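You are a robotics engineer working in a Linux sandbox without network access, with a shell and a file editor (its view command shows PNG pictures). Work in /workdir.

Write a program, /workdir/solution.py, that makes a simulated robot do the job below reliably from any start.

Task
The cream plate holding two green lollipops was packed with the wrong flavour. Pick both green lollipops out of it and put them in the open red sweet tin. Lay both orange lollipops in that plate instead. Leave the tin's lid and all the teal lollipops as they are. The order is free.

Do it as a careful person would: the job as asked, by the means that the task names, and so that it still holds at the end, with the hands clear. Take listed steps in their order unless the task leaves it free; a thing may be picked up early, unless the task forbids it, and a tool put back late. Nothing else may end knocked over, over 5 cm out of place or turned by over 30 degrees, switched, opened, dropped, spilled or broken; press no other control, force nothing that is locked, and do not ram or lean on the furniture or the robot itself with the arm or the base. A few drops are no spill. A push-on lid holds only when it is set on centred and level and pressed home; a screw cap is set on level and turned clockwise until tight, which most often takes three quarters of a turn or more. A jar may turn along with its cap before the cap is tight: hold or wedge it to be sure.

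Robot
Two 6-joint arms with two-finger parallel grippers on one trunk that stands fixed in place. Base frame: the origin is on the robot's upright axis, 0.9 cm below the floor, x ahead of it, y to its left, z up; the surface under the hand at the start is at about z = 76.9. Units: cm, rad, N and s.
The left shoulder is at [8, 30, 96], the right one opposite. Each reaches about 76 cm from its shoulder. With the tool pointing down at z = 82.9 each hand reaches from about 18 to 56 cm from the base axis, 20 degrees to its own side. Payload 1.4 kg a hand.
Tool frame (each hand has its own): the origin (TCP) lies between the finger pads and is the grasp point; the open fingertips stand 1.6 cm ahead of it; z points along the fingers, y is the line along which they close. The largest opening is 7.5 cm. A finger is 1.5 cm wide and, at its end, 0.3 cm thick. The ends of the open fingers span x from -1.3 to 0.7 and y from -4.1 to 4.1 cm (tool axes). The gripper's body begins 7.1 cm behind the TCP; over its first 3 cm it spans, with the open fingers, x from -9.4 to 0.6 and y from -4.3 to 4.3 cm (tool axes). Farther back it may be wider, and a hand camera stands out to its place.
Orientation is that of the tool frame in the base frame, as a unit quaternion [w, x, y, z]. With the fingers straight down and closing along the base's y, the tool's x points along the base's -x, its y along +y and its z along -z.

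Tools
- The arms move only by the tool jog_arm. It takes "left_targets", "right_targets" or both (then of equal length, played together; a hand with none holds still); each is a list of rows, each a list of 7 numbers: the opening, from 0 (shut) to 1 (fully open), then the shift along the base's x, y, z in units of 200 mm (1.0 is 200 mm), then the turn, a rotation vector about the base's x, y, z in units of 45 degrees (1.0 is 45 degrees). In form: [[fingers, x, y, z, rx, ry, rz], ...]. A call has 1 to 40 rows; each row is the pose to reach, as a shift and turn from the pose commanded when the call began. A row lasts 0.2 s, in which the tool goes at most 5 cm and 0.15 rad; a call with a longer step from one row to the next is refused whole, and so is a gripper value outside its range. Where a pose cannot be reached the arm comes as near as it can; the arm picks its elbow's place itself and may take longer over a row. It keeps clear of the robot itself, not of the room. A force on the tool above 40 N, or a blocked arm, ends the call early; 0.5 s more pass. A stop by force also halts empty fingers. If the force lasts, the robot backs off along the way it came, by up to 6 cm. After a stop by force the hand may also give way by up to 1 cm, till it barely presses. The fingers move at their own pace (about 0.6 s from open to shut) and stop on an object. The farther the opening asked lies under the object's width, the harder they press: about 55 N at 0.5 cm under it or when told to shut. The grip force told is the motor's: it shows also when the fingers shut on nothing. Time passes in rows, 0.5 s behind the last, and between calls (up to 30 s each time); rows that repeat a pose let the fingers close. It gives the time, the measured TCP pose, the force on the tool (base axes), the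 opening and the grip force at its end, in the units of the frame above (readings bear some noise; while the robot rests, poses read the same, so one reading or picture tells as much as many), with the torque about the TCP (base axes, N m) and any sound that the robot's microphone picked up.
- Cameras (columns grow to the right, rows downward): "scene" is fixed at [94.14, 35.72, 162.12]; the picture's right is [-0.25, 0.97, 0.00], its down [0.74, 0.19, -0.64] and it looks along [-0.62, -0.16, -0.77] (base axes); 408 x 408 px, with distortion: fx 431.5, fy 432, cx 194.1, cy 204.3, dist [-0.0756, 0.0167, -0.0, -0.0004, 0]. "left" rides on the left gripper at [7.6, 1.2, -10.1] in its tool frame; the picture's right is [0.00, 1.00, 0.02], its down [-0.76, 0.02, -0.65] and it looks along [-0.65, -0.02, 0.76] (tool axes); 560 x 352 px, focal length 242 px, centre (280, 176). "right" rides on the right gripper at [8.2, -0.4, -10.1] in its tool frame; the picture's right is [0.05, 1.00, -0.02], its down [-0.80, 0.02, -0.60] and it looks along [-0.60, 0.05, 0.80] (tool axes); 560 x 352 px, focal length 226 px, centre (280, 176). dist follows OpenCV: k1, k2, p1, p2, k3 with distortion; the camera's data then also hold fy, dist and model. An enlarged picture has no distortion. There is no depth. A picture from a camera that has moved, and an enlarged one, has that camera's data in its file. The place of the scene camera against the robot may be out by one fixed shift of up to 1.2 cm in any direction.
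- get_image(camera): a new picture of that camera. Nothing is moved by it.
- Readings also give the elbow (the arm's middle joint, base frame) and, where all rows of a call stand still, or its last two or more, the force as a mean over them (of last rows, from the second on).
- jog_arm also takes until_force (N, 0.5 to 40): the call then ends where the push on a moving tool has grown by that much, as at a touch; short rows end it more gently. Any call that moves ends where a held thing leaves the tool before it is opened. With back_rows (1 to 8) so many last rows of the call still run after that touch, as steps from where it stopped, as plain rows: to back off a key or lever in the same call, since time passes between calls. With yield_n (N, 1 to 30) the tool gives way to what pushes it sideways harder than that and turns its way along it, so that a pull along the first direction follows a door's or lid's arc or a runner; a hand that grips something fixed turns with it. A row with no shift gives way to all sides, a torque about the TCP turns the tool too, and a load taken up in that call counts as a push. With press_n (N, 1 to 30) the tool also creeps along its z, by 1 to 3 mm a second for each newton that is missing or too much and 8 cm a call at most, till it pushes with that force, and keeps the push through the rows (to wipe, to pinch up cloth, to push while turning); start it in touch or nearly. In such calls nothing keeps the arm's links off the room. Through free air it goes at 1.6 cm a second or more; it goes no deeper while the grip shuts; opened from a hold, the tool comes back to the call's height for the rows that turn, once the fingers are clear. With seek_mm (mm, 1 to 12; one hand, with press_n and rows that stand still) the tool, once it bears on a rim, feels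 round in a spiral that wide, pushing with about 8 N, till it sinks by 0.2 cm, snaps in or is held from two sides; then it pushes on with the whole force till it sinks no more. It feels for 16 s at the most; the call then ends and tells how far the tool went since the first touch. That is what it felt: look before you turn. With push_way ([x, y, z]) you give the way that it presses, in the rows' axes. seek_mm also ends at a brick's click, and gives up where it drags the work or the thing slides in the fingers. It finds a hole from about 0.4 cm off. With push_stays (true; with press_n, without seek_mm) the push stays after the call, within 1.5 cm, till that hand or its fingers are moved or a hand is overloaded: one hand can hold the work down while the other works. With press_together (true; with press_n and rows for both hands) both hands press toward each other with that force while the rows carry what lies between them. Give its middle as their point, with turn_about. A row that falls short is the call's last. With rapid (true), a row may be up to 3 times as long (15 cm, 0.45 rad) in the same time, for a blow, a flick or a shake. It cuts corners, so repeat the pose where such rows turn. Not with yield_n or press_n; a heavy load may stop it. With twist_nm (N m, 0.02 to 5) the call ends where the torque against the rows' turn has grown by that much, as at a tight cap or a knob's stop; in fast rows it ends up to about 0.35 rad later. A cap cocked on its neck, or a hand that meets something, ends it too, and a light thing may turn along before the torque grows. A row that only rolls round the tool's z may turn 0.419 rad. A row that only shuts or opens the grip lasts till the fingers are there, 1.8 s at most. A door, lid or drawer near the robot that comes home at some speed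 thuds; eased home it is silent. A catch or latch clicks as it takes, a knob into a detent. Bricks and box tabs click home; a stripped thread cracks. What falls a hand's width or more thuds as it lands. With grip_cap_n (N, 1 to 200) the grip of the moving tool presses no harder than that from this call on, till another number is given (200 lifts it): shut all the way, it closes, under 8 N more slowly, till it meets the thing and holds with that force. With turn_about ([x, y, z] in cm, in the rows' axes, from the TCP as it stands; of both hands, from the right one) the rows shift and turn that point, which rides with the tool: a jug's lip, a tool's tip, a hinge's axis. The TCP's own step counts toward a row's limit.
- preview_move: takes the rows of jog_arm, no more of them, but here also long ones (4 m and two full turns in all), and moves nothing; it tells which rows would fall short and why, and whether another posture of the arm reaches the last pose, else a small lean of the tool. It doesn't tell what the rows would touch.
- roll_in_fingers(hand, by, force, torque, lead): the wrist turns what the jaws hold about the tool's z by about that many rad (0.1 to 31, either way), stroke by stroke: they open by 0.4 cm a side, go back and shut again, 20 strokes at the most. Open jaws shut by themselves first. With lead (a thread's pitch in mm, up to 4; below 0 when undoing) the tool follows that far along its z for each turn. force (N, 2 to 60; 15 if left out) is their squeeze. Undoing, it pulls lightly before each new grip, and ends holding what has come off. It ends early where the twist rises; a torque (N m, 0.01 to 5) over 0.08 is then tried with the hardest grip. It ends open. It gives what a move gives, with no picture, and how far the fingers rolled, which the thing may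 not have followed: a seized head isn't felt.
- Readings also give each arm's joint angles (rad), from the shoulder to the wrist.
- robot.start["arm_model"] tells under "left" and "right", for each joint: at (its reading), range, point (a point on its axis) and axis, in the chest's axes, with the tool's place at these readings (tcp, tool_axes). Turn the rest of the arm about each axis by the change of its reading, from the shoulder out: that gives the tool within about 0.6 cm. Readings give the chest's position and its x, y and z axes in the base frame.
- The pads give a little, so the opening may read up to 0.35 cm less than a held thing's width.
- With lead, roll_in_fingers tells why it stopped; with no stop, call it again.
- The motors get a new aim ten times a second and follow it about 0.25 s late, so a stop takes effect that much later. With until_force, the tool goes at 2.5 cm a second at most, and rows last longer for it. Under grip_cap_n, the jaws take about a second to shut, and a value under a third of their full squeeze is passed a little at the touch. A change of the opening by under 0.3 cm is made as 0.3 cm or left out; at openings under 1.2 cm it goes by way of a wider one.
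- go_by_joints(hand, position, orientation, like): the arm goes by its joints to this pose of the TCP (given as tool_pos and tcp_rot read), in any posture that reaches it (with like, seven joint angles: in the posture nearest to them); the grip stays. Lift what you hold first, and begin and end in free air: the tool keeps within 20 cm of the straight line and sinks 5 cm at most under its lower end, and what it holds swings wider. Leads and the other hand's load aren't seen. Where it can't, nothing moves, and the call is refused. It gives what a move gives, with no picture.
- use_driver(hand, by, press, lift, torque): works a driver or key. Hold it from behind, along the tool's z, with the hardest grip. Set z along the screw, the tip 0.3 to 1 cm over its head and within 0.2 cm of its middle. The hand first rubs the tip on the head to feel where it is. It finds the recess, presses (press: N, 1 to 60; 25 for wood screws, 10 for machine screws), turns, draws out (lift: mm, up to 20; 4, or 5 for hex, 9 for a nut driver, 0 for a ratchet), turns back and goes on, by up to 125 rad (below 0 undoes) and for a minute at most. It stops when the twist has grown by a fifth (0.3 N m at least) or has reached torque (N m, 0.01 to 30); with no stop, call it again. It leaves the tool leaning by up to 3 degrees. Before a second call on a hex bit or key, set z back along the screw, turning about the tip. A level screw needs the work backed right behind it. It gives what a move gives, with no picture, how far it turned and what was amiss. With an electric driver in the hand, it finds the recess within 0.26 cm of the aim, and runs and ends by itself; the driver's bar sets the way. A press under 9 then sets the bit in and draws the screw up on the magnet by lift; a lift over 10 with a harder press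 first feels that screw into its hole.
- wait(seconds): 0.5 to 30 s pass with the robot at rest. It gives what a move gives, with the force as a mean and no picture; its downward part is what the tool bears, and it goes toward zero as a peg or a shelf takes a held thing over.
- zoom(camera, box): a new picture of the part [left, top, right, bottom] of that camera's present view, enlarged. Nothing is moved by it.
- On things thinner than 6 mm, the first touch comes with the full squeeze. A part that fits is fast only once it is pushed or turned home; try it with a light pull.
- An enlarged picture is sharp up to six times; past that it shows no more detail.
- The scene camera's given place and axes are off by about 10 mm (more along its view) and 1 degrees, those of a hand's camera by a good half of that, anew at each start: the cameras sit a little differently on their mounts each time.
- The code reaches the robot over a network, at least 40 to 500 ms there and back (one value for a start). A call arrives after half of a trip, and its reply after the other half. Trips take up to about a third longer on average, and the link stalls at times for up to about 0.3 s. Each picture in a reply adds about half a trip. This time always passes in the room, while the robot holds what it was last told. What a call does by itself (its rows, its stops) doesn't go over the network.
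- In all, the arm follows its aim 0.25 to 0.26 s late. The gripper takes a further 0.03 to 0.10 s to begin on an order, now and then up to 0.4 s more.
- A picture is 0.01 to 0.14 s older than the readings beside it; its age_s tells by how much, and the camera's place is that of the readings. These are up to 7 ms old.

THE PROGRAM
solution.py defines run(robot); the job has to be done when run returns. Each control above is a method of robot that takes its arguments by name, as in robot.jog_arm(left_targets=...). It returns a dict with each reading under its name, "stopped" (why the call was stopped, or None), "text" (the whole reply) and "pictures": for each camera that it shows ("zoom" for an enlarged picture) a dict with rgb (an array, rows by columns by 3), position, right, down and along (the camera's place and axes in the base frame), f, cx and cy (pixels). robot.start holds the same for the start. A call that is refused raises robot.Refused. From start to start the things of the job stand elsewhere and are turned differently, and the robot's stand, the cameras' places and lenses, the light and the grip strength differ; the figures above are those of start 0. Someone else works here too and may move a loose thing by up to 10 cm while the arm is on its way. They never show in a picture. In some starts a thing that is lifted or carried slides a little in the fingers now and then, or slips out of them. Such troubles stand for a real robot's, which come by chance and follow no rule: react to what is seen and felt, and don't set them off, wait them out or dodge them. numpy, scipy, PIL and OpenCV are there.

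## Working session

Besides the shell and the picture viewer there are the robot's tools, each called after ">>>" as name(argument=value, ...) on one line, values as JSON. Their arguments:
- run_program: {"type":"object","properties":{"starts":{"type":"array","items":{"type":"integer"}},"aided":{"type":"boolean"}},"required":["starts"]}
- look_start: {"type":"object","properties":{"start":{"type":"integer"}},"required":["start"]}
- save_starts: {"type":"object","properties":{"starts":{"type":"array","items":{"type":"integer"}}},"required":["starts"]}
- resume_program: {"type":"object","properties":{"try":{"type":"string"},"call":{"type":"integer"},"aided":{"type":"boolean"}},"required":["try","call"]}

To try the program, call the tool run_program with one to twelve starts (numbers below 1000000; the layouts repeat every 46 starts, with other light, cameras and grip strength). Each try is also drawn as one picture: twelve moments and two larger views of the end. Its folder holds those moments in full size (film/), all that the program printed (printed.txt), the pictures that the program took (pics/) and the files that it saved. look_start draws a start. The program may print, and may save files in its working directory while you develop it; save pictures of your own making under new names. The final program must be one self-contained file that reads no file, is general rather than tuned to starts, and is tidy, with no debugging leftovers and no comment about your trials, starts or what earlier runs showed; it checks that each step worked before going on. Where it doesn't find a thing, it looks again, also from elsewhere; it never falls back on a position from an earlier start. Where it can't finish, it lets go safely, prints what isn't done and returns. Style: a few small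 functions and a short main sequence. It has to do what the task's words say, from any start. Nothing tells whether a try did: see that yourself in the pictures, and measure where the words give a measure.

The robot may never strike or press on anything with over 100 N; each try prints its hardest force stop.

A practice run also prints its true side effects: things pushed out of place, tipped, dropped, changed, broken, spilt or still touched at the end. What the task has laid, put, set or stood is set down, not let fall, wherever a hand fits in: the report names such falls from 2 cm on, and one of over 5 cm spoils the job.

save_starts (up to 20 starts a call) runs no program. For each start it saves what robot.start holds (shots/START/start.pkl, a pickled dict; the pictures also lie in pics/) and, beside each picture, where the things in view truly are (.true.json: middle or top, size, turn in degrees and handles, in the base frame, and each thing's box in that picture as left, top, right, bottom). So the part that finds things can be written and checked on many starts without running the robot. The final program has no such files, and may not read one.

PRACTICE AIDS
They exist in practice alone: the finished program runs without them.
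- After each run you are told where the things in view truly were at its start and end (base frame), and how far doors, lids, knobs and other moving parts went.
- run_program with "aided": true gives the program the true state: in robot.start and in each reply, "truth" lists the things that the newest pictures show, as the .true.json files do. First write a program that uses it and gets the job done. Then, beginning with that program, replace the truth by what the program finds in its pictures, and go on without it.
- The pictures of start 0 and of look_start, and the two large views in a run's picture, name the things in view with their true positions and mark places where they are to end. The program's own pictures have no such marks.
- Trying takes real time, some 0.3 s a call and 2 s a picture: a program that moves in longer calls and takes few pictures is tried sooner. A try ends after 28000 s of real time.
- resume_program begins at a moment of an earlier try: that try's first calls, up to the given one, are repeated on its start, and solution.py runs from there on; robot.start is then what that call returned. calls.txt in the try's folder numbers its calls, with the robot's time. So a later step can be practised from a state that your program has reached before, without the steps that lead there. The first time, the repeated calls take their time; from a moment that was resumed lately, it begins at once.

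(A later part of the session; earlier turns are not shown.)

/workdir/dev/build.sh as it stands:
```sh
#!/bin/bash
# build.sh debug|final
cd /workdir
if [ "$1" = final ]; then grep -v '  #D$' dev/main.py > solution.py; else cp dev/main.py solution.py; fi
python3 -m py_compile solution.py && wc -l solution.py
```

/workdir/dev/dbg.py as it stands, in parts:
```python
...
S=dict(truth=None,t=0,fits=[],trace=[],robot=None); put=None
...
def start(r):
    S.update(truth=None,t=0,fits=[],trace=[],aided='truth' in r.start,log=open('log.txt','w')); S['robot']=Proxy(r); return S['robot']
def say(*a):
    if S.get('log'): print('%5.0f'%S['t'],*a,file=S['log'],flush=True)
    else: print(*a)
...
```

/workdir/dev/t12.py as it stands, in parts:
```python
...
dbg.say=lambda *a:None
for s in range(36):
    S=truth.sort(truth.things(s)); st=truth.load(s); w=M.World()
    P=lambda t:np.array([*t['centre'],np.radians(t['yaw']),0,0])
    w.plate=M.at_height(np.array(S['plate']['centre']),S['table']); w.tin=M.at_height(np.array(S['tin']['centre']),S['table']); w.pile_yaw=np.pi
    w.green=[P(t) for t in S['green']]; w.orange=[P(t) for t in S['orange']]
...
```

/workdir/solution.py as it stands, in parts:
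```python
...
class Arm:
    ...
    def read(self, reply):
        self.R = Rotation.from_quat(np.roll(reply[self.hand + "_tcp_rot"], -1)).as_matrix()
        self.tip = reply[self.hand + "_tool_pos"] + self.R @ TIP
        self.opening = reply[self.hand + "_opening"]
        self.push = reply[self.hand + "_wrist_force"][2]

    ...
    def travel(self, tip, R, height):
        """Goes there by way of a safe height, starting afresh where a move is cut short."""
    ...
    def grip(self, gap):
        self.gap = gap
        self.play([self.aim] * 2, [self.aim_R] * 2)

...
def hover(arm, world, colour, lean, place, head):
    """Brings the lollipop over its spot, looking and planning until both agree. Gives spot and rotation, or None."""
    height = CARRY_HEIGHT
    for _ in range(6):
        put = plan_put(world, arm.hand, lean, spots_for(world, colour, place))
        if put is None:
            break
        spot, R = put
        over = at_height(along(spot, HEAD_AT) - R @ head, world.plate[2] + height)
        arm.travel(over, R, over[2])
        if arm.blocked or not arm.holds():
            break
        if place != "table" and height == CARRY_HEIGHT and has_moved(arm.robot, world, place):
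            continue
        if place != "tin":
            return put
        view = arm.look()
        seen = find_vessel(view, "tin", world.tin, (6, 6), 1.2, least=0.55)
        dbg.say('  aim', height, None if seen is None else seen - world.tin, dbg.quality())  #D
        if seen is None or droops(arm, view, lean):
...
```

```bash
cd /workdir && python3 - <<'P'
import glob,re
# how often did the hand's camera disagree in yaw with the expected pose
n=0;bad=[]
for f in sorted(glob.glob('runs/0[123]*_start*/log.txt')):
    for l in open(f):
        m=re.search(r'seen (far|close) \[(.*?)\] \[(.*?)\]',l)
        if m:
            n+=1; a=[float(x) for x in m.group(3).split()]
            if abs(a[0])>30: bad.append((f[5:-8],l.strip()[:80]))
print(n); [print(*b) for b in bad]
P
```

```text
1594
039_start83 273   seen far [-6.07  7.61  4.31] [92.  1.  6.]
039_start83 284   seen far [ 6.96 -4.45 -3.96] [-86.  -1.   4.]
039_start83 332   seen close [-5.83  5.69  3.37] [85.  1.  6.]
039_start83 342   seen far [ 6.21 -1.57 -2.26] [-86.   4.  -6.]
```

```bash
cd /workdir && cat >> dev/dbg.py <<'P'

def drop(arm,place,where):
    if place==where and not S.get('dropped'):
        S['dropped']=True; say('TEST DROP'); arm.grip(2); arm.grip(0)
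P
sed -i "s/S.update(truth=None,t=0,fits/S.update(dropped=False,truth=None,t=0,fits/" dev/dbg.py
dev/build.sh debug && python3 - <<'P'
s=open('/workdir/solution.py').read()
s=s.replace("        arm.travel(over, R, over[2])\n","        arm.travel(over, R, over[2])\n        dbg.drop(arm, place, 'plate')\n")
open('/workdir/solution.py','w').write(s)
P
grep -n "dbg.drop" solution.py
```

```text
985 solution.py
877:        dbg.drop(arm, place, 'plate')
```

>>> run_program(starts=[45,44], aided=true)

```text
start 45: the program ran to its end; ended at 491 s after 402 calls; force stops 0; side effects: orange lolly was dropped, not set down; lollipop was let fall 10 cm into its place; picture: runs/040_start45/film.png
truly, at the start (base frame, cm): lollipop middle [61.5, -0.3, 77.9], turned -10.0 degrees; tin top [46.1, 25.8, 77.2], turned -91.0 degrees; lollipop middle [60.7, -5.5, 77.8], turned -9.0 degrees; lollipop middle [43.9, -20.9, 77.2], turned -86.0 degrees; plate middle [59.6, -2.7, 78.5], turned -99.0 degrees; lollipop middle [53.4, -22.4, 77.2], turned -99.0 degrees; lollipop middle [46.2, 27.1, 80.8], turned 139.0 degrees; sweet tin middle [46.1, 25.8, 80.8], turned -91.0 degrees; lollipop middle [46.3, 24.3, 80.0], turned -136.0 degrees; lollipop middle [45.9, 26.5, 79.2], turned 159.0 degrees; lollipop middle [45.9, 24.9, 78.4], turned -156.0 degrees; lollipop middle [45.8, 25.8, 77.6], turned 179.0 degrees; lid middle [66.5, 31.1, 79.0], turned -84.0 degrees; lollipop gift pack middle [39.3, -63.0, 82.8], turned 16.0 degrees; lollipop gift pack middle [39.6, -63.6, 90.8], turned 21.0 degrees; lollipop gift pack middle [39.4, -63.4, 86.8], turned -154.0 degrees
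truly, at the end (base frame, cm): lollipop middle [45.5, 26.1, 81.6], turned 179.0 degrees; lollipop middle [45.4, 26.1, 82.4], turned 179.0 degrees; lollipop middle [62.9, -3.7, 77.8], turned -90.0 degrees; plate middle [59.8, -2.9, 78.5], turned -97.0 degrees; lollipop middle [57.6, -4.5, 77.7], turned -79.0 degrees; lollipop gift pack middle [39.6, -63.6, 90.8], turned 21.0 degrees; lollipop middle [45.8, 27.1, 80.8], turned 140.0 degrees; sweet tin middle [46.1, 25.8, 80.8], turned -91.0 degrees; lollipop middle [46.3, 24.3, 80.0], turned -136.0 degrees; lollipop gift pack middle [39.4, -63.4, 86.8], turned -154.0 degrees; lollipop middle [45.9, 26.4, 79.2], turned 159.0 degrees; lollipop middle [45.9, 24.9, 78.4], turned -156.0 degrees; lollipop gift pack middle [39.3, -63.0, 82.8], turned 16.0 degrees; lollipop middle [45.7, 25.8, 77.6], turned 179.0 degrees; lollipop gift pack middle [39.2, -62.9, 78.8], turned -154.0 degrees
Done.
t 487.3

start 44: the program ran to its end; ended at 485 s after 371 calls; force stops 0; side effects: orange lolly was dropped, not set down; lollipop was let fall 13 cm into its place; picture: runs/040_start44/film.png
truly, at the start (base frame, cm): lollipop middle [45.5, 26.2, 77.4], turned -8.0 degrees; tin top [42.4, 45.3, 76.7], turned -88.0 degrees; lollipop middle [44.7, 21.0, 77.4], turned -7.0 degrees; lollipop middle [37.8, -10.8, 76.7], turned -79.0 degrees; plate middle [43.6, 23.8, 78.0], turned -98.0 degrees; lollipop middle [57.7, -9.7, 76.7], turned -127.0 degrees; lollipop middle [42.4, 46.6, 80.3], turned 142.0 degrees; sweet tin middle [42.4, 45.3, 80.3], turned -88.0 degrees; lollipop middle [42.7, 43.9, 79.5], turned -133.0 degrees; lollipop middle [42.1, 46.0, 78.7], turned 162.0 degrees; lollipop middle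 [42.2, 44.4, 77.9], turned -153.0 degrees; lollipop middle [42.0, 45.3, 77.1], turned -178.0 degrees; lollipop gift pack middle [42.3, -66.1, 82.3], turned -8.0 degrees; lollipop gift pack middle [42.3, -66.0, 78.3], turned -178.0 degrees; lollipop gift pack middle [69.1, -62.3, 90.3], turned 7.0 degrees; lollipop gift pack middle [69.1, -61.4, 94.3], turned -180.0 degrees
truly, at the end (base frame, cm): lollipop middle [41.4, 45.3, 81.9], turned 178.0 degrees; lollipop middle [41.8, 45.4, 81.1], turned 178.0 degrees; lollipop middle [45.3, 25.7, 77.3], turned -37.0 degrees; plate middle [43.8, 24.8, 78.0], turned -95.0 degrees; lollipop middle [43.3, 21.9, 77.4], turned -2.0 degrees; sweet tin middle [42.4, 45.3, 80.3], turned -88.0 degrees; lollipop middle [42.3, 46.6, 80.3], turned 142.0 degrees; lollipop middle [42.6, 43.8, 79.5], turned -133.0 degrees; lollipop middle [42.0, 46.0, 78.7], turned 162.0 degrees; lollipop gift pack middle [42.3, -66.8, 90.3], turned -3.0 degrees; lollipop gift pack middle [42.3, -66.5, 86.3], turned -178.0 degrees; lollipop gift pack middle [42.3, -66.1, 82.3], turned -8.0 degrees; lollipop gift pack middle [42.3, -66.0, 78.3], turned -178.0 degrees
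Done.
t 484.8
```

```bash
cd /workdir && for s in 45 44; do echo == $s; sed -n '/TEST DROP/,$p' runs/040_start$s/log.txt | grep -vE "seen|TRUE" | cut -c1-230; done
```

```text
== 45
  357 TEST DROP
  360 MISS 2
  369 WORLD scene plate [60.22 -3.13 75.17] tin [45.12 26.74 75.27] 180 g [] o [(43.1, -21.7, 76.0, 272), (58.9, -3.0, 76.0, 279)] free 47
  369 plan orange [58.9  -2.98 75.99  4.87] ('right', 34, 'plate') [ 0. 18. 20.] cost 1.7
  390   touch q 1.31 [-0.31  0.1  -0.61] 4.0/0.1/-0.1 3.4/0.2/1.7 2.4/0.1/1.7 1.3/0.1/0.6 1.1/0.1/2.9 1.1/0.1/4.9
  395   shut [0.28 0.37 0.47] F 2.7 4.0/0.1/-0.1 3.4/0.2/1.7 2.4/0.1/1.7 1.3/0.1/0.6 1.1/0.1/2.9 1.1/0.1/4.9
  396   lifted 0.15 | true-head [0.88 2.   0.65] yaw -79.0 tilt 3 on plate [-1.41  1.51  2.8 ]
  399   scene plate [ 0.07 -0.01  0.05] q 1.26
  402   over yaw 285 lean [ 0. 18. 20.] cost 0.1 | true-head [0.47 1.82 1.04] yaw -74.0 tilt 2 on plate [-2.59  0.07  6.7 ]
  417   down [0.53 0.37 0.5 ] 0.15 1.2/0.1/2.4 1.0/0.2/2.1 0.8/0.5/2.3 0.6/0.6/4.1 0.5/0.9/4.0 0.3/1.2/4.8 0.2/1.6/5.2 | true-head [0.57 1.83 1.15] yaw -76.0 tilt 2 on plate [-2.32  0.59  0.9 ]
  430 WORLD scene plate [59.5  -5.67 75.06] tin [44.58 24.77 75.08] 180 g [] o [(42.6, -23.8, 75.9, 272), (56.7, -6.6, 75.9, 282)] free 53
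  430 plan orange [ 42.64 -23.78  75.88   4.74] ('right', 7, 'plate') [ 0.  0. 10.] cost 0.8
  449   touch q 1.65 [-0.03  0.43 -0.27] 3.7/0.2/-2.1 2.7/0.0/1.0 2.0/0.4/3.9 1.5/0.1/1.8 1.0/0.0/2.6 0.5/0.1/1.1 0.5/0.1/4.9
  453   shut [-0.03 -0.19  0.04] F 3.2 3.7/0.2/-2.1 2.7/0.0/1.0 2.0/0.4/3.9 1.5/0.1/1.8 1.0/0.0/2.6 0.5/0.1/1.1 0.5/0.1/4.9
  454   lifted 0.15 | true-head [ 0.01 -0.01  1.  ] yaw -86.0 tilt 2
  459   scene plate [0.08 0.2  0.09] q 1.28
  462   over yaw 270 lean [ 0.  0. 20.] cost 0.8 | true-head [1.4  1.62 0.88] yaw -89.0 tilt 9 on plate [4.56 1.65 6.5 ]
  475   down [-0.67 -0.14  1.22] 0.15 4.5/0.2/1.2 3.2/0.0/1.3 2.5/0.1/2.6 1.4/0.0/0.5 1.2/0.1/2.4 1.2/0.4/4.2 1.1/0.6/4.8 | true-head [1.13 1.5  0.86] yaw -89.0 tilt 8 on plate [3.36 1.65 1.3 ]
  487 WORLD scene plate [59.84 -4.41 75.02] tin [44.81 26.15 75.08] 180 g [] o [(56.6, -5.4, 75.9, 279), (62.0, -4.6, 75.9, 268)] free 48
== 44
  341 TEST DROP
  344 MISS 1
  352 WORLD scene plate [44.02 24.8  75.48] tin [42.53 45.5  75.24] 185 g [] o [(37.9, -10.6, 76.3, 281), (42.3, 24.9, 76.3, 238)] free 60
  352 plan orange [42.32 24.87 76.26  4.15] ('left', 6, 'plate') [0. 0. 0.] cost 0.0
  372   touch q 1.05 [-0.14 -0.12 -0.52] 3.5/0.1/0.3 3.1/0.3/1.5 2.0/0.1/0.8 1.4/0.1/1.6 0.9/0.1/1.2 0.8/0.0/4.1 0.8/0.0/8.5
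  376   shut [0.08 0.73 0.53] F 6.6 3.5/0.1/0.3 3.1/0.3/1.5 2.0/0.1/0.8 1.4/0.1/1.6 0.9/0.1/1.2 0.8/0.0/4.1 0.8/0.0/8.5
  378   lifted 0.19 | true-head [ 0.48  0.3  -0.08] yaw -123.0 tilt 178 on plate [-0.93  2.1   3.7 ]
  385   scene plate [0.03 0.1  0.06] q 1.47
  388   over yaw 0 lean [0. 0. 0.] cost 0.0 | true-head [-0.27  0.39  0.09] yaw -2.0 tilt 178 on plate [-1.65 -3.12  6.6 ]
  400   down [-0.73  0.09  0.74] 0.17 4.1/0.0/0.5 3.1/0.0/2.5 2.2/0.1/1.0 1.2/0.2/2.7 0.7/0.1/1.5 0.6/0.1/4.2 0.4/0.2/5.8 | true-head [-0.15  0.46  0.23] yaw -2.0 tilt 172 on plate [-2.65 -2.92  1.3 ]
  410 WORLD scene plate [43.57 24.29 75.61] tin [42.11 45.01 75.29] 185 g [] o [(43.3, 21.5, 76.4, 357), (37.6, -11.1, 76.4, 281)] free 61
  410 plan orange [ 37.6  -11.15  76.43   4.91] ('left', 32, 'plate') [ 0. 18.  0.] cost 0.6
  432   touch q 1.43 [-0.28 -0.26 -0.6 ] 2.3/0.2/1.8 0.4/0.4/1.3 0.5/0.1/-0.9 0.4/0.3/2.8 0.3/0.3/3.5 0.3/0.3/4.3 0.3/0.3/7.0
  437   shut [ 0.14 -0.58  0.53] F 6.3 2.3/0.2/1.8 0.4/0.4/1.3 0.5/0.1/-0.9 0.4/0.3/2.8 0.3/0.3/3.5 0.3/0.3/4.3 0.3/0.3/7.0
  438   lifted 0.15 | true-head [ 0.65  1.52 -0.93] yaw -80.0 tilt 1
  443   scene plate [ 0.08 -0.02  0.06] q 1.43
  447   over yaw 315 lean [ 0. 18.  0.] cost 0.0 | true-head [-0.25  0.65 -0.44] yaw -47.0 tilt 1 on plate [0.43 2.97 6.4 ]
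  461   down [-0.97  0.15  1.09] 0.15 3.0/0.1/2.8 2.0/0.1/1.8 1.5/0.1/1.4 1.0/0.1/1.0 0.7/0.1/3.4 0.6/0.1/4.7 0.4/0.2/6.2 | true-head [-0.22  0.71 -0.33] yaw -47.0 tilt 3 on plate [-0.67  3.07  1.7 ]
  471 WORLD scene plate [43.36 23.78 76.09] tin [41.91 44.44 75.79] 185 g [] o [(44.8, 24.7, 76.9, 322)] free 60
  478 WORLD left plate [43.36 23.78 76.09] tin [41.91 44.44 75.79] 185 g [] o [(44.8, 24.7, 76.9, 322), (43.9, 21.1, 75.6, 2)] free 60
```

```bash
cd /workdir && cat runs/034_start45/printed.txt; ls runs/034_start45 runs/035_start45 runs/037_start45; grep -l "side effects" -r runs --include=*.txt | head; grep -H -E "SOUND|left the tool" runs/0[1234]*/log.txt | cut -c1-250
```

```text
Done.
runs/034_start45:
calls.txt
film
film.png
pics
printed.txt
solution.py

runs/035_start45:
calls.txt
film
film.png
fits.pkl
log.txt
pics
printed.txt
solution.py

runs/037_start45:
calls.txt
film
film.png
pics
printed.txt
solution.py
runs/012_start19/log.txt:  185 STOPPED ['stopped in row 3 (left hand): the held thing left the tool; the commanded pose is now the measured one']
runs/012_start19/log.txt:  186 STOPPED ['stopped in row 1 (left hand): the held thing left the tool; the commanded pose is now the measured one']
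runs/012_start9/log.txt:  306 STOPPED ['stopped in row 1 (right hand): the held thing left the tool; the commanded pose is now the measured one']
runs/013_start2/log.txt:  207 STOPPED ['stopped in row 3 (right hand): the held thing left the tool; the commanded pose is now the measured one']
runs/013_start9/log.txt:   44 STOPPED ['stopped in row 1 (right hand): the held thing left the tool; the commanded pose is now the measured one']
runs/013_start9/log.txt:   74 STOPPED ['stopped in row 3 (right hand): the held thing left the tool; the commanded pose is now the measured one']
runs/013_start9/log.txt:   76 STOPPED ['stopped in row 1 (right hand): the held thing left the tool; the commanded pose is now the measured one']
runs/013_start9/log.txt:  317 STOPPED ['stopped in row 3 (right hand): the held thing left the tool; the commanded pose is now the measured one']
runs/014_start2/log.txt:   96 STOPPED ['stopped in row 4 (right hand): the held thing left the tool; the commanded pose is now the measured one']
runs/014_start9/log.txt:   66 STOPPED ['stopped in row 1 (right hand): the held thing left the tool; the commanded pose is now the measured one']
runs/014_start9/log.txt:  145 STOPPED ['stopped in row 4 (right hand): the held thing left the tool; the commanded pose is now the measured one']
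runs/014_start9/log.txt:  354 STOPPED ['stopped in row 3 (right hand): the held thing left the tool; the commanded pose is now the measured one']
runs/015_start51/log.txt:   97 STOPPED ['stopped in row 4 (right hand): the held thing left the tool; the commanded pose is now the measured one']
runs/015_start58/log.txt:   65 STOPPED ['stopped in row 3 (left hand): the held thing left the tool; the commanded pose is now the measured one']
runs/015_start58/log.txt:  224 STOPPED ['stopped in row 4 (left hand): the held thing left the tool; the commanded pose is now the measured one']
runs/016_start73/log.txt:  181 STOPPED ['stopped in row 5 (left hand): the held thing left the tool; the commanded pose is now the measured one']
runs/017_start77/log.txt:  156 STOPPED ['stopped in row 1 (right hand): the held thing left the tool; the commanded pose is now the measured one']
runs/018_start77/log.txt:   59 STOPPED ['stopped in row 1 (left hand): the held thing left the tool; the commanded pose is now the measured one']
runs/018_start77/log.txt:  103 STOPPED ['stopped in row 12 (left hand): the held thing left the tool; the commanded pose is now the measured one']
runs/018_start77/log.txt:  503 STOPPED ['stopped in row 4 (left hand): the held thing left the tool; the commanded pose is now the measured one']
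runs/021_start102/log.txt:  226 STOPPED ['stopped in row 1 (right hand): the held thing left the tool; the commanded pose is now the measured one']
runs/021_start114/log.txt:  335 STOPPED ['stopped in row 1 (right hand): the held thing left the tool; the commanded pose is now the measured one']
runs/021_start118/log.txt:  132 STOPPED ['stopped in row 1 (left hand): the held thing left the tool; the commanded pose is now the measured one']
runs/021_start124/log.txt:  608 STOPPED ['stopped in row 4 (right hand): the held thing left the tool; the commanded pose is now the measured one']
runs/021_start124/log.txt:  747 STOPPED ['stopped in row 4 (left hand): the held thing left the tool; the commanded pose is now the measured one']
runs/025_start124/log.txt:  164 STOPPED ['stopped in row 4 (right hand): the held thing left the tool; the commanded pose is now the measured one']
runs/025_start124/log.txt:  315 STOPPED ['stopped in row 1 (right hand): the held thing left the tool; the commanded pose is now the measured one']
runs/025_start124/log.txt:  366 STOPPED ['stopped in row 3 (left hand): the held thing left the tool; the commanded pose is now the measured one']
runs/025_start70/log.txt:  186 STOPPED ['stopped in row 1 (right hand): the held thing left the tool; the commanded pose is now the measured one']
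runs/028_start102/log.txt:   75 STOPPED ['stopped in row 3 (right hand): the held thing left the tool; the commanded pose is now the measured one']
runs/028_start139/log.txt:  190 STOPPED ['stopped in row 3 (right hand): the held thing left the tool; the commanded pose is now the measured one']
runs/029_start124/log.txt:   86 STOPPED ['stopped in row 3 (right hand): the held thing left the tool; the commanded pose is now the measured one']
runs/029_start139/log.txt:  164 STOPPED ['stopped in row 4 (right hand): the held thing left the tool; the commanded pose is now the measured one']
runs/030_start10/log.txt:   73 STOPPED ['stopped in row 3 (left hand): the held thing left the tool; the commanded pose is now the measured one']
runs/031_start18/log.txt:  409 STOPPED ['stopped in row 3 (right hand): the held thing left the tool; the commanded pose is now the measured one']
runs/039_start37/log.txt:  202 STOPPED ['stopped in row 3 (left hand): the held thing left the tool; the commanded pose is now the measured one']
```

```bash
cd /workdir && (time python3 dev/t12.py > /tmp/new5.txt); diff /tmp/new4.txt /tmp/new5.txt | cut -c1-200; grep -c "" /tmp/new5.txt; grep -E "NONE|SLIDE" /tmp/new5.txt; dev/build.sh final; grep -nE "dbg|sys\b|truth|#D" solution.py; awk 'length>120' solution.py; python3 -m pyflakes solution.py 2>&1 | head
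```

```text
2,36d1
<  1 free 42 | l 180/0/10 tin 0.2 | l 180/0/20 tin 1.2 | r 0/10/10 plate 2.1 | r 180/10/-20 plate 2.2
<  2 free 34 | r 0/0/10 T(56,-37) 3.4 | r 0/10/0 T(56,-37) 3.5 | r 0/0/0 plate 0.1 | r 0/18/10 plate 0.8
<  3 free 51 | r 0/30/20 T(41,8) 6.8 | r 0/30/10 T(41,3) 5.3 | r 0/10/-10 plate 0.4 | r 0/25/-10 plate 1.3
<  4 free 44 | l 180/0/0 tin 0.0 | l 180/0/0 tin 0.0 | r 0/0/0 plate 0.1 | r 0/25/-10 plate 1.5
<  5 free 48 | r 0/0/0 T(51,-32) 3.3 | r 0/0/0 T(51,-32) 3.3 | r 180/0/0 plate 0.0 | r 0/30/0 plate 1.7
<  6 free 41 | l 0/25/-10 T(51,28) 4.0 | r 0/10/0 T(36,-27) 4.3 | r 0/18/10 plate 0.8 | r 180/0/0 plate 0.0
<  7 free 25 | l 0/30/-10 T(51,38) 5.3 | l 0/30/-20 T(46,33) 6.5 | r 180/10/0 plate 0.1 | r 0/18/20 plate 2.6
<  8 free 48 | r 180/0/10 tin 1.7 | r 180/0/20 tin 1.7 | r 0/18/0 plate 0.6 | r 180/0/0 plate 0.0
<  9 free 39 | r 0/10/10 T(36,-12) 5.6 | r 0/18/0 T(36,-12) 5.3 | r 180/0/0 plate 0.0 | r 180/0/0 plate 0.0
< 10 free 33 | l 0/30/-10 T(46,28) 5.1 | r 0/10/0 T(51,-32) 5.3 | r 0/10/-10 plate 0.3 | r 180/18/0 plate 0.5
< 11 free 40 | r 180/18/0 tin 0.8 | r 180/10/10 tin 0.5 | r 180/0/0 plate 0.0 | r 0/10/0 plate 0.3
< 12 free 51 | l 180/0/-10 tin 0.5 | l 0/10/10 T(36,8) 2.7 | l 180/10/10 plate 0.3 | r 180/0/-10 plate 0.8
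< 13 free 38 | r 180/0/10 tin 1.0 | r 180/0/10 tin 1.0 | r 0/0/0 plate 0.1 | r 0/10/0 plate 0.1
< 14 free 30 | l 180/18/-20 tin 2.8 | l 180/18/-10 tin 1.5 | r 180/0/0 plate 0.0 | r 180/10/0 plate 0.1
< 15 free 49 | l 180/0/0 tin 0.0 | l 180/0/0 tin 0.0 | r 180/0/-10 plate 0.2 | r 180/0/-10 plate 0.2
< 16 free 39 | l 0/25/-10 T(46,28) 4.1 | l 0/25/-20 T(41,28) 5.3 | r 180/0/0 plate 0.0 | r 0/10/10 plate 0.3
< 17 free 38 | l 180/10/-10 tin 0.8 | l 180/10/0 tin 0.3 | r 0/10/10 plate 0.6 | r 180/10/-10 plate 0.5
< 18 free 35 | l 0/25/20 T(41,33) 5.2 | l 0/25/10 T(41,33) 4.1 | r 180/0/0 plate 0.0 | r 0/18/0 plate 0.5
< 19 free 57 | l 0/18/0 T(36,23) 2.9 | l 0/18/0 T(36,23) 3.0 | l 0/0/10 plate 0.2 | r 0/18/10 plate 1.6
< 20 free 32 | l 180/25/-10 tin 3.3 | l 180/25/0 tin 2.3 | r 180/18/-10 plate 0.8 | r 0/25/10 plate 1.9
< 21 free 63 | l 180/0/0 tin 0.0 | l 180/0/0 tin 0.0 | l 180/0/0 plate 0.0 | l 180/0/20 plate 1.3
< 22 free 46 | l 0/10/-10 T(41,-12) 3.4 | l 0/10/-10 T(41,-12) 3.4 | l 0/10/-10 plate 0.3 | r 180/35/0 plate 3.0
< 23 free 56 | r 0/18/0 T(36,13) 3.6 | r 0/18/0 T(36,13) 3.6 | r 0/18/-10 plate 0.8 | r 180/0/0 plate 0.0
< 24 free 53 | l 180/0/0 tin 0.0 | l 180/0/0 tin 0.0 | l 180/0/-10 plate 0.3 | r 180/10/-10 plate 0.4
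< 25 free 51 | l 0/25/0 T(36,8) 3.6 | l 0/25/-10 T(36,8) 4.0 | l 180/18/10 plate 0.7 | r 180/18/-10 plate 0.7
< 26 free 41 | l 180/0/-20 tin 1.6 | l 180/10/-10 tin 0.8 | r 0/0/0 plate 0.2 | SLIDE r [  0.   0. -38.]
< 27 free 64 | l 180/0/0 tin 0.0 | l 180/0/0 tin 0.0 | l 0/0/0 plate 0.1 | l 0/35/0 plate 3.0
< 28 free 38 | l 180/0/10 tin 0.7 | l 180/25/10 tin 5.6 | r 180/25/0 plate 1.4 | r 180/10/-10 plate 1.5
< 29 free 56 | l 180/0/0 tin 0.0 | l 180/0/0 tin 0.0 | l 180/0/0 plate 0.1 | r 0/10/10 plate 0.4
< 30 free 25 | r 0/25/30 T(46,-12) 15.2 | r 0/25/20 T(46,-12) 7.7 | r 0/18/-10 plate 1.4 | r 0/35/20 plate 5.9
< 31 free 44 | l 0/18/0 T(46,38) 3.3 | l 0/18/-10 T(46,38) 3.6 | r 180/0/0 plate 0.0 | r 180/0/0 plate 0.0
< 32 free 19 | l 180/10/20 tin 5.8 | r 0/25/-20 T(46,-17) 8.4 | r 0/10/-10 plate 0.4 | r 0/0/20 plate 0.9
< 33 free 46 | r 180/0/10 tin 2.0 | r 180/0/20 tin 2.1 | r 180/0/-10 plate 0.2 | r 0/18/10 plate 0.7
< 34 free 58 | l 0/10/0 T(36,8) 2.8 | l 0/18/0 T(36,8) 2.9 | l 180/10/0 plate 0.1 | l 180/25/20 plate 2.4
< 35 free 45 | l 180/18/-20 tin 3.3 | l 180/18/-10 tin 1.8 | r 0/18/0 plate 0.6 | r 0/18/-10 plate 0.7
1
961 solution.py
python3.13: No module named pyflakesTraceback (most recent call last):
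  File "/workdir/dev/t12.py", line 13, in <module>
    pl=M.plan_pick(w,c,p)
  File "/workdir/dev/main.py", line 609, in plan_pick
    costs["nearer"] = slide_costs(world, pose)
                      ~~~~~~~~~~~^^^^^^^^^^^^^
  File "/workdir/dev/main.py", line 594, in slide_costs
    return np.concatenate(costs) + 0.2 * LEAN_COST + nearer_way(world, pose)[1]
                                                     ~~~~~~~~~~^^^^^^^^^^^^^
  File "/workdir/dev/main.py", line 570, in nearer_way
    way = at_height(world.plate_place - world.plate, 0) - (3, 0, 0)
                    ~~~~~~~~~~~~~~~~~~^~~~~~~~~~~~~
TypeError: unsupported operand type(s) for -: 'NoneType' and 'float'

real	0m1.231s
user	0m1.306s
sys	0m0.088s
```

>>> save_starts(starts=[36,37,38,39,40,41,42,43,44,45])

```text
shots/36: start.pkl, pics/000_scene.true.json, pics/000_right.true.json, pics/000_left.true.json
shots/37: start.pkl, pics/000_scene.true.json, pics/000_right.true.json, pics/000_left.true.json
shots/38: start.pkl, pics/000_scene.true.json, pics/000_right.true.json, pics/000_left.true.json
shots/39: start.pkl, pics/000_scene.true.json, pics/000_right.true.json, pics/000_left.true.json
shots/40: start.pkl, pics/000_scene.true.json, pics/000_right.true.json, pics/000_left.true.json
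shots/41: start.pkl, pics/000_scene.true.json, pics/000_right.true.json, pics/000_left.true.json
shots/42: start.pkl, pics/000_scene.true.json, pics/000_right.true.json, pics/000_left.true.json
shots/43: start.pkl, pics/000_scene.true.json, pics/000_right.true.json, pics/000_left.true.json
shots/44: start.pkl, pics/000_scene.true.json, pics/000_right.true.json, pics/000_left.true.json
shots/45: start.pkl, pics/000_scene.true.json, pics/000_right.true.json, pics/000_left.true.json
```

```bash
cd /workdir && sed -i 's/w.pile_yaw=np.pi/w.pile_yaw=np.pi; w.plate_place=w.plate.copy()/; s/range(36)/range(46)/' dev/t12.py && (time python3 dev/t12.py > /tmp/new5.txt); diff /tmp/new4.txt /tmp/new5.txt | cut -c1-200
python3 - <<'P'
import ast,re
s=open('/workdir/solution.py').read(); t=ast.parse(s)
names=[n.name for n in ast.walk(t) if isinstance(n,(ast.FunctionDef,ast.ClassDef))]+[n.id for n in ast.walk(t) if isinstance(n,ast.Name) and isinstance(n.ctx,ast.Store)]
print([n for n in set(names) if len(re.findall(r'\b'+n+r'\b',s))<2])
for f in ast.walk(t):
    if isinstance(f,ast.FunctionDef):
        st={n.id for n in ast.walk(f) if isinstance(n,ast.Name) and isinstance(n.ctx,ast.Store)}|{a.arg for a in f.args.args}; ld={n.id for n in ast.walk(f) if isinstance(n,ast.Name) and isinstance(n.ctx,ast.Load)}
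        if st-ld-{'_'}: print(f.name,st-ld)
P
```

```text
2,3c2,3
<  1 free 42 | l 180/0/10 tin 0.2 | l 180/0/20 tin 1.2 | r 0/10/10 plate 2.1 | r 180/10/-20 plate 2.2
<  2 free 34 | r 0/0/10 T(56,-37) 3.4 | r 0/10/0 T(56,-37) 3.5 | r 0/0/0 plate 0.1 | r 0/18/10 plate 0.8
---
>  1 free 42 | l 180/0/10 tin 0.2 | l 180/0/20 tin 1.2 | r 0/10/10 plate 1.8 | r 0/10/20 plate 2.0
>  2 free 34 | r 0/0/10 T(56,-37) 3.4 | r 0/10/0 T(56,-37) 3.5 | r 0/0/0 plate 0.0 | r 0/18/10 plate 0.8
5,7c5,7
<  4 free 44 | l 180/0/0 tin 0.0 | l 180/0/0 tin 0.0 | r 0/0/0 plate 0.1 | r 0/25/-10 plate 1.5
<  5 free 48 | r 0/0/0 T(51,-32) 3.3 | r 0/0/0 T(51,-32) 3.3 | r 180/0/0 plate 0.0 | r 0/30/0 plate 1.7
<  6 free 41 | l 0/25/-10 T(51,28) 4.0 | r 0/10/0 T(36,-27) 4.3 | r 0/18/10 plate 0.8 | r 180/0/0 plate 0.0
---
>  4 free 44 | l 180/0/0 tin 0.0 | l 180/0/0 tin 0.0 | r 0/0/0 plate 0.0 | r 0/25/-10 plate 1.5
>  5 free 48 | r 0/0/0 T(51,-32) 3.3 | r 0/0/0 T(51,-32) 3.3 | r 0/0/0 plate 0.0 | r 0/30/0 plate 1.7
>  6 free 41 | l 0/25/-10 T(51,28) 4.0 | r 0/10/0 T(36,-27) 4.3 | r 0/18/10 plate 0.8 | r 0/0/0 plate 0.0
9,10c9,10
<  8 free 48 | r 180/0/10 tin 1.7 | r 180/0/20 tin 1.7 | r 0/18/0 plate 0.6 | r 180/0/0 plate 0.0
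<  9 free 39 | r 0/10/10 T(36,-12) 5.6 | r 0/18/0 T(36,-12) 5.3 | r 180/0/0 plate 0.0 | r 180/0/0 plate 0.0
---
>  8 free 48 | r 180/0/10 tin 1.7 | r 180/0/20 tin 1.7 | r 0/18/0 plate 0.6 | r 0/0/0 plate 0.0
>  9 free 39 | r 0/10/10 T(36,-12) 5.6 | r 0/18/0 T(36,-12) 5.3 | r 180/0/0 plate 0.0 | r 0/0/0 plate 0.0
14c14
< 13 free 38 | r 180/0/10 tin 1.0 | r 180/0/10 tin 1.0 | r 0/0/0 plate 0.1 | r 0/10/0 plate 0.1
---
> 13 free 38 | r 180/0/10 tin 1.0 | r 180/0/10 tin 1.0 | r 0/0/0 plate 0.0 | r 0/10/0 plate 0.1
16,18c16,18
< 15 free 49 | l 180/0/0 tin 0.0 | l 180/0/0 tin 0.0 | r 180/0/-10 plate 0.2 | r 180/0/-10 plate 0.2
< 16 free 39 | l 0/25/-10 T(46,28) 4.1 | l 0/25/-20 T(41,28) 5.3 | r 180/0/0 plate 0.0 | r 0/10/10 plate 0.3
< 17 free 38 | l 180/10/-10 tin 0.8 | l 180/10/0 tin 0.3 | r 0/10/10 plate 0.6 | r 180/10/-10 plate 0.5
---
> 15 free 49 | l 180/0/0 tin 0.0 | l 180/0/0 tin 0.0 | r 180/0/10 plate 0.2 | r 180/0/-10 plate 0.2
> 16 free 39 | l 0/25/-10 T(46,28) 4.1 | l 0/25/-20 T(41,28) 5.3 | r 0/0/0 plate 0.0 | r 0/10/10 plate 0.3
> 17 free 38 | l 180/10/-10 tin 0.8 | l 180/10/0 tin 0.3 | r 0/0/-10 plate 0.6 | r 180/10/-10 plate 0.6
20,21c20,21
< 19 free 57 | l 0/18/0 T(36,23) 2.9 | l 0/18/0 T(36,23) 3.0 | l 0/0/10 plate 0.2 | r 0/18/10 plate 1.6
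< 20 free 32 | l 180/25/-10 tin 3.3 | l 180/25/0 tin 2.3 | r 180/18/-10 plate 0.8 | r 0/25/10 plate 1.9
---
> 19 free 57 | l 0/18/0 T(36,23) 2.9 | l 0/18/0 T(36,23) 3.0 | l 0/0/10 plate 0.2 | r 0/18/10 plate 1.4
> 20 free 32 | l 180/25/-10 tin 3.3 | l 180/25/0 tin 2.3 | r 180/0/-10 plate 0.8 | r 0/25/10 plate 1.9
23c23
< 22 free 46 | l 0/10/-10 T(41,-12) 3.4 | l 0/10/-10 T(41,-12) 3.4 | l 0/10/-10 plate 0.3 | r 180/35/0 plate 3.0
---
> 22 free 46 | l 0/10/-10 T(41,-12) 3.4 | l 0/10/-10 T(41,-12) 3.4 | l 0/10/-10 plate 0.3 | r 180/30/-10 plate 3.1
25,33c25,33
< 24 free 53 | l 180/0/0 tin 0.0 | l 180/0/0 tin 0.0 | l 180/0/-10 plate 0.3 | r 180/10/-10 plate 0.4
< 25 free 51 | l 0/25/0 T(36,8) 3.6 | l 0/25/-10 T(36,8) 4.0 | l 180/18/10 plate 0.7 | r 180/18/-10 plate 0.7
< 26 free 41 | l 180/0/-20 tin 1.6 | l 180/10/-10 tin 0.8 | r 0/0/0 plate 0.2 | SLIDE r [  0.   0. -38.]
< 27 free 64 | l 180/0/0 tin 0.0 | l 180/0/0 tin 0.0 | l 0/0/0 plate 0.1 | l 0/35/0 plate 3.0
< 28 free 38 | l 180/0/10 tin 0.7 | l 180/25/10 tin 5.6 | r 180/25/0 plate 1.4 | r 180/10/-10 plate 1.5
< 29 free 56 | l 180/0/0 tin 0.0 | l 180/0/0 tin 0.0 | l 180/0/0 plate 0.1 | r 0/10/10 plate 0.4
< 30 free 25 | r 0/25/30 T(46,-12) 15.2 | r 0/25/20 T(46,-12) 7.7 | r 0/18/-10 plate 1.4 | r 0/35/20 plate 5.9
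< 31 free 44 | l 0/18/0 T(46,38) 3.3 | l 0/18/-10 T(46,38) 3.6 | r 180/0/0 plate 0.0 | r 180/0/0 plate 0.0
< 32 free 19 | l 180/10/20 tin 5.8 | r 0/25/-20 T(46,-17) 8.4 | r 0/10/-10 plate 0.4 | r 0/0/20 plate 0.9
---
> 24 free 53 | l 180/0/0 tin 0.0 | l 180/0/0 tin 0.0 | l 180/0/-10 plate 0.3 | r 180/10/-10 plate 0.5
> 25 free 51 | l 0/25/0 T(36,8) 3.6 | l 0/25/-10 T(36,8) 4.0 | r 0/0/-10 plate 0.7 | r 180/18/-10 plate 0.8
> 26 free 41 | l 180/0/-20 tin 1.6 | l 180/10/-10 tin 0.8 | r 0/0/0 plate 0.1 | SLIDE r [  0.   0. -38.]
> 27 free 64 | l 180/0/0 tin 0.0 | l 180/0/0 tin 0.0 | l 0/0/0 plate 0.0 | l 0/35/0 plate 3.0
> 28 free 38 | l 180/0/10 tin 0.7 | l 180/25/10 tin 5.6 | r 180/10/10 plate 1.4 | r 180/10/-10 plate 1.4
> 29 free 56 | l 180/0/0 tin 0.0 | l 180/0/0 tin 0.0 | l 180/0/0 plate 0.1 | r 0/10/10 plate 0.3
> 30 free 25 | r 0/25/30 T(46,-12) 15.2 | r 0/25/20 T(46,-12) 7.7 | r 0/10/-10 plate 1.3 | r 0/35/20 plate 6.0
> 31 free 44 | l 0/18/0 T(46,38) 3.3 | l 0/18/-10 T(46,38) 3.6 | r 0/0/0 plate 0.0 | r 180/0/0 plate 0.0
> 32 free 19 | l 180/10/20 tin 5.8 | r 0/25/-20 T(46,-17) 8.4 | r 0/10/-10 plate 0.5 | r 0/0/20 plate 0.9
36a37,46
> 36 free 51 | l 0/10/0 T(36,-7) 2.6 | l 0/10/-10 T(36,-7) 2.9 | r 180/0/-10 plate 0.3 | r 180/25/10 plate 1.3
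> 37 free 25 | l 0/30/-30 T(51,38) 17.4 | SLIDE r [  0.   0. -30.] | r 0/18/10 plate 1.4 | r 180/25/-10 plate 1.5
> 38 free 31 | l 0/18/-10 T(46,-7) 4.3 | l 0/18/-10 T(46,-7) 4.4 | r 0/18/-10 plate 1.3 | SLIDE r [  0.   0. -30.]
> 39 free 55 | l 0/10/0 T(36,8) 2.8 | l 0/10/0 T(36,8) 2.8 | l 0/10/0 plate 0.1 | l 0/30/10 plate 2.2
> 40 free 32 | l 0/25/0 T(51,48) 3.7 | l 0/25/0 T(51,48) 3.8 | r 0/18/20 plate 2.1 | r 180/0/-20 plate 1.2
> 41 free 28 | l 0/30/-10 T(46,18) 6.7 | l 0/35/0 T(46,18) 7.7 | l 0/0/20 plate 0.9 | r 0/30/-20 plate 5.7
> 42 free 49 | r 0/0/10 T(36,-17) 3.4 | r 0/0/0 T(36,-17) 3.2 | r 0/18/10 plate 0.8 | r 180/0/0 plate 0.0
> 43 free 24 | l 180/35/0 tin 5.8 | l 180/35/0 tin 5.2 | r 0/18/-10 plate 1.4 | r 180/30/-20 plate 3.7
> 44 free 61 | l 0/0/0 T(46,3) 2.5 | l 0/0/0 T(46,3) 2.5 | l 0/18/0 plate 0.6 | r 180/25/-10 plate 2.0
> 45 free 42 | r 0/35/20 T(41,-2) 8.1 | r 0/30/10 T(41,-2) 5.2 | r 180/18/-10 plate 0.7 | r 180/18/-10 plate 0.7
['run']
real	2m14.317s
user	2m6.369s
sys	0m5.556s
```

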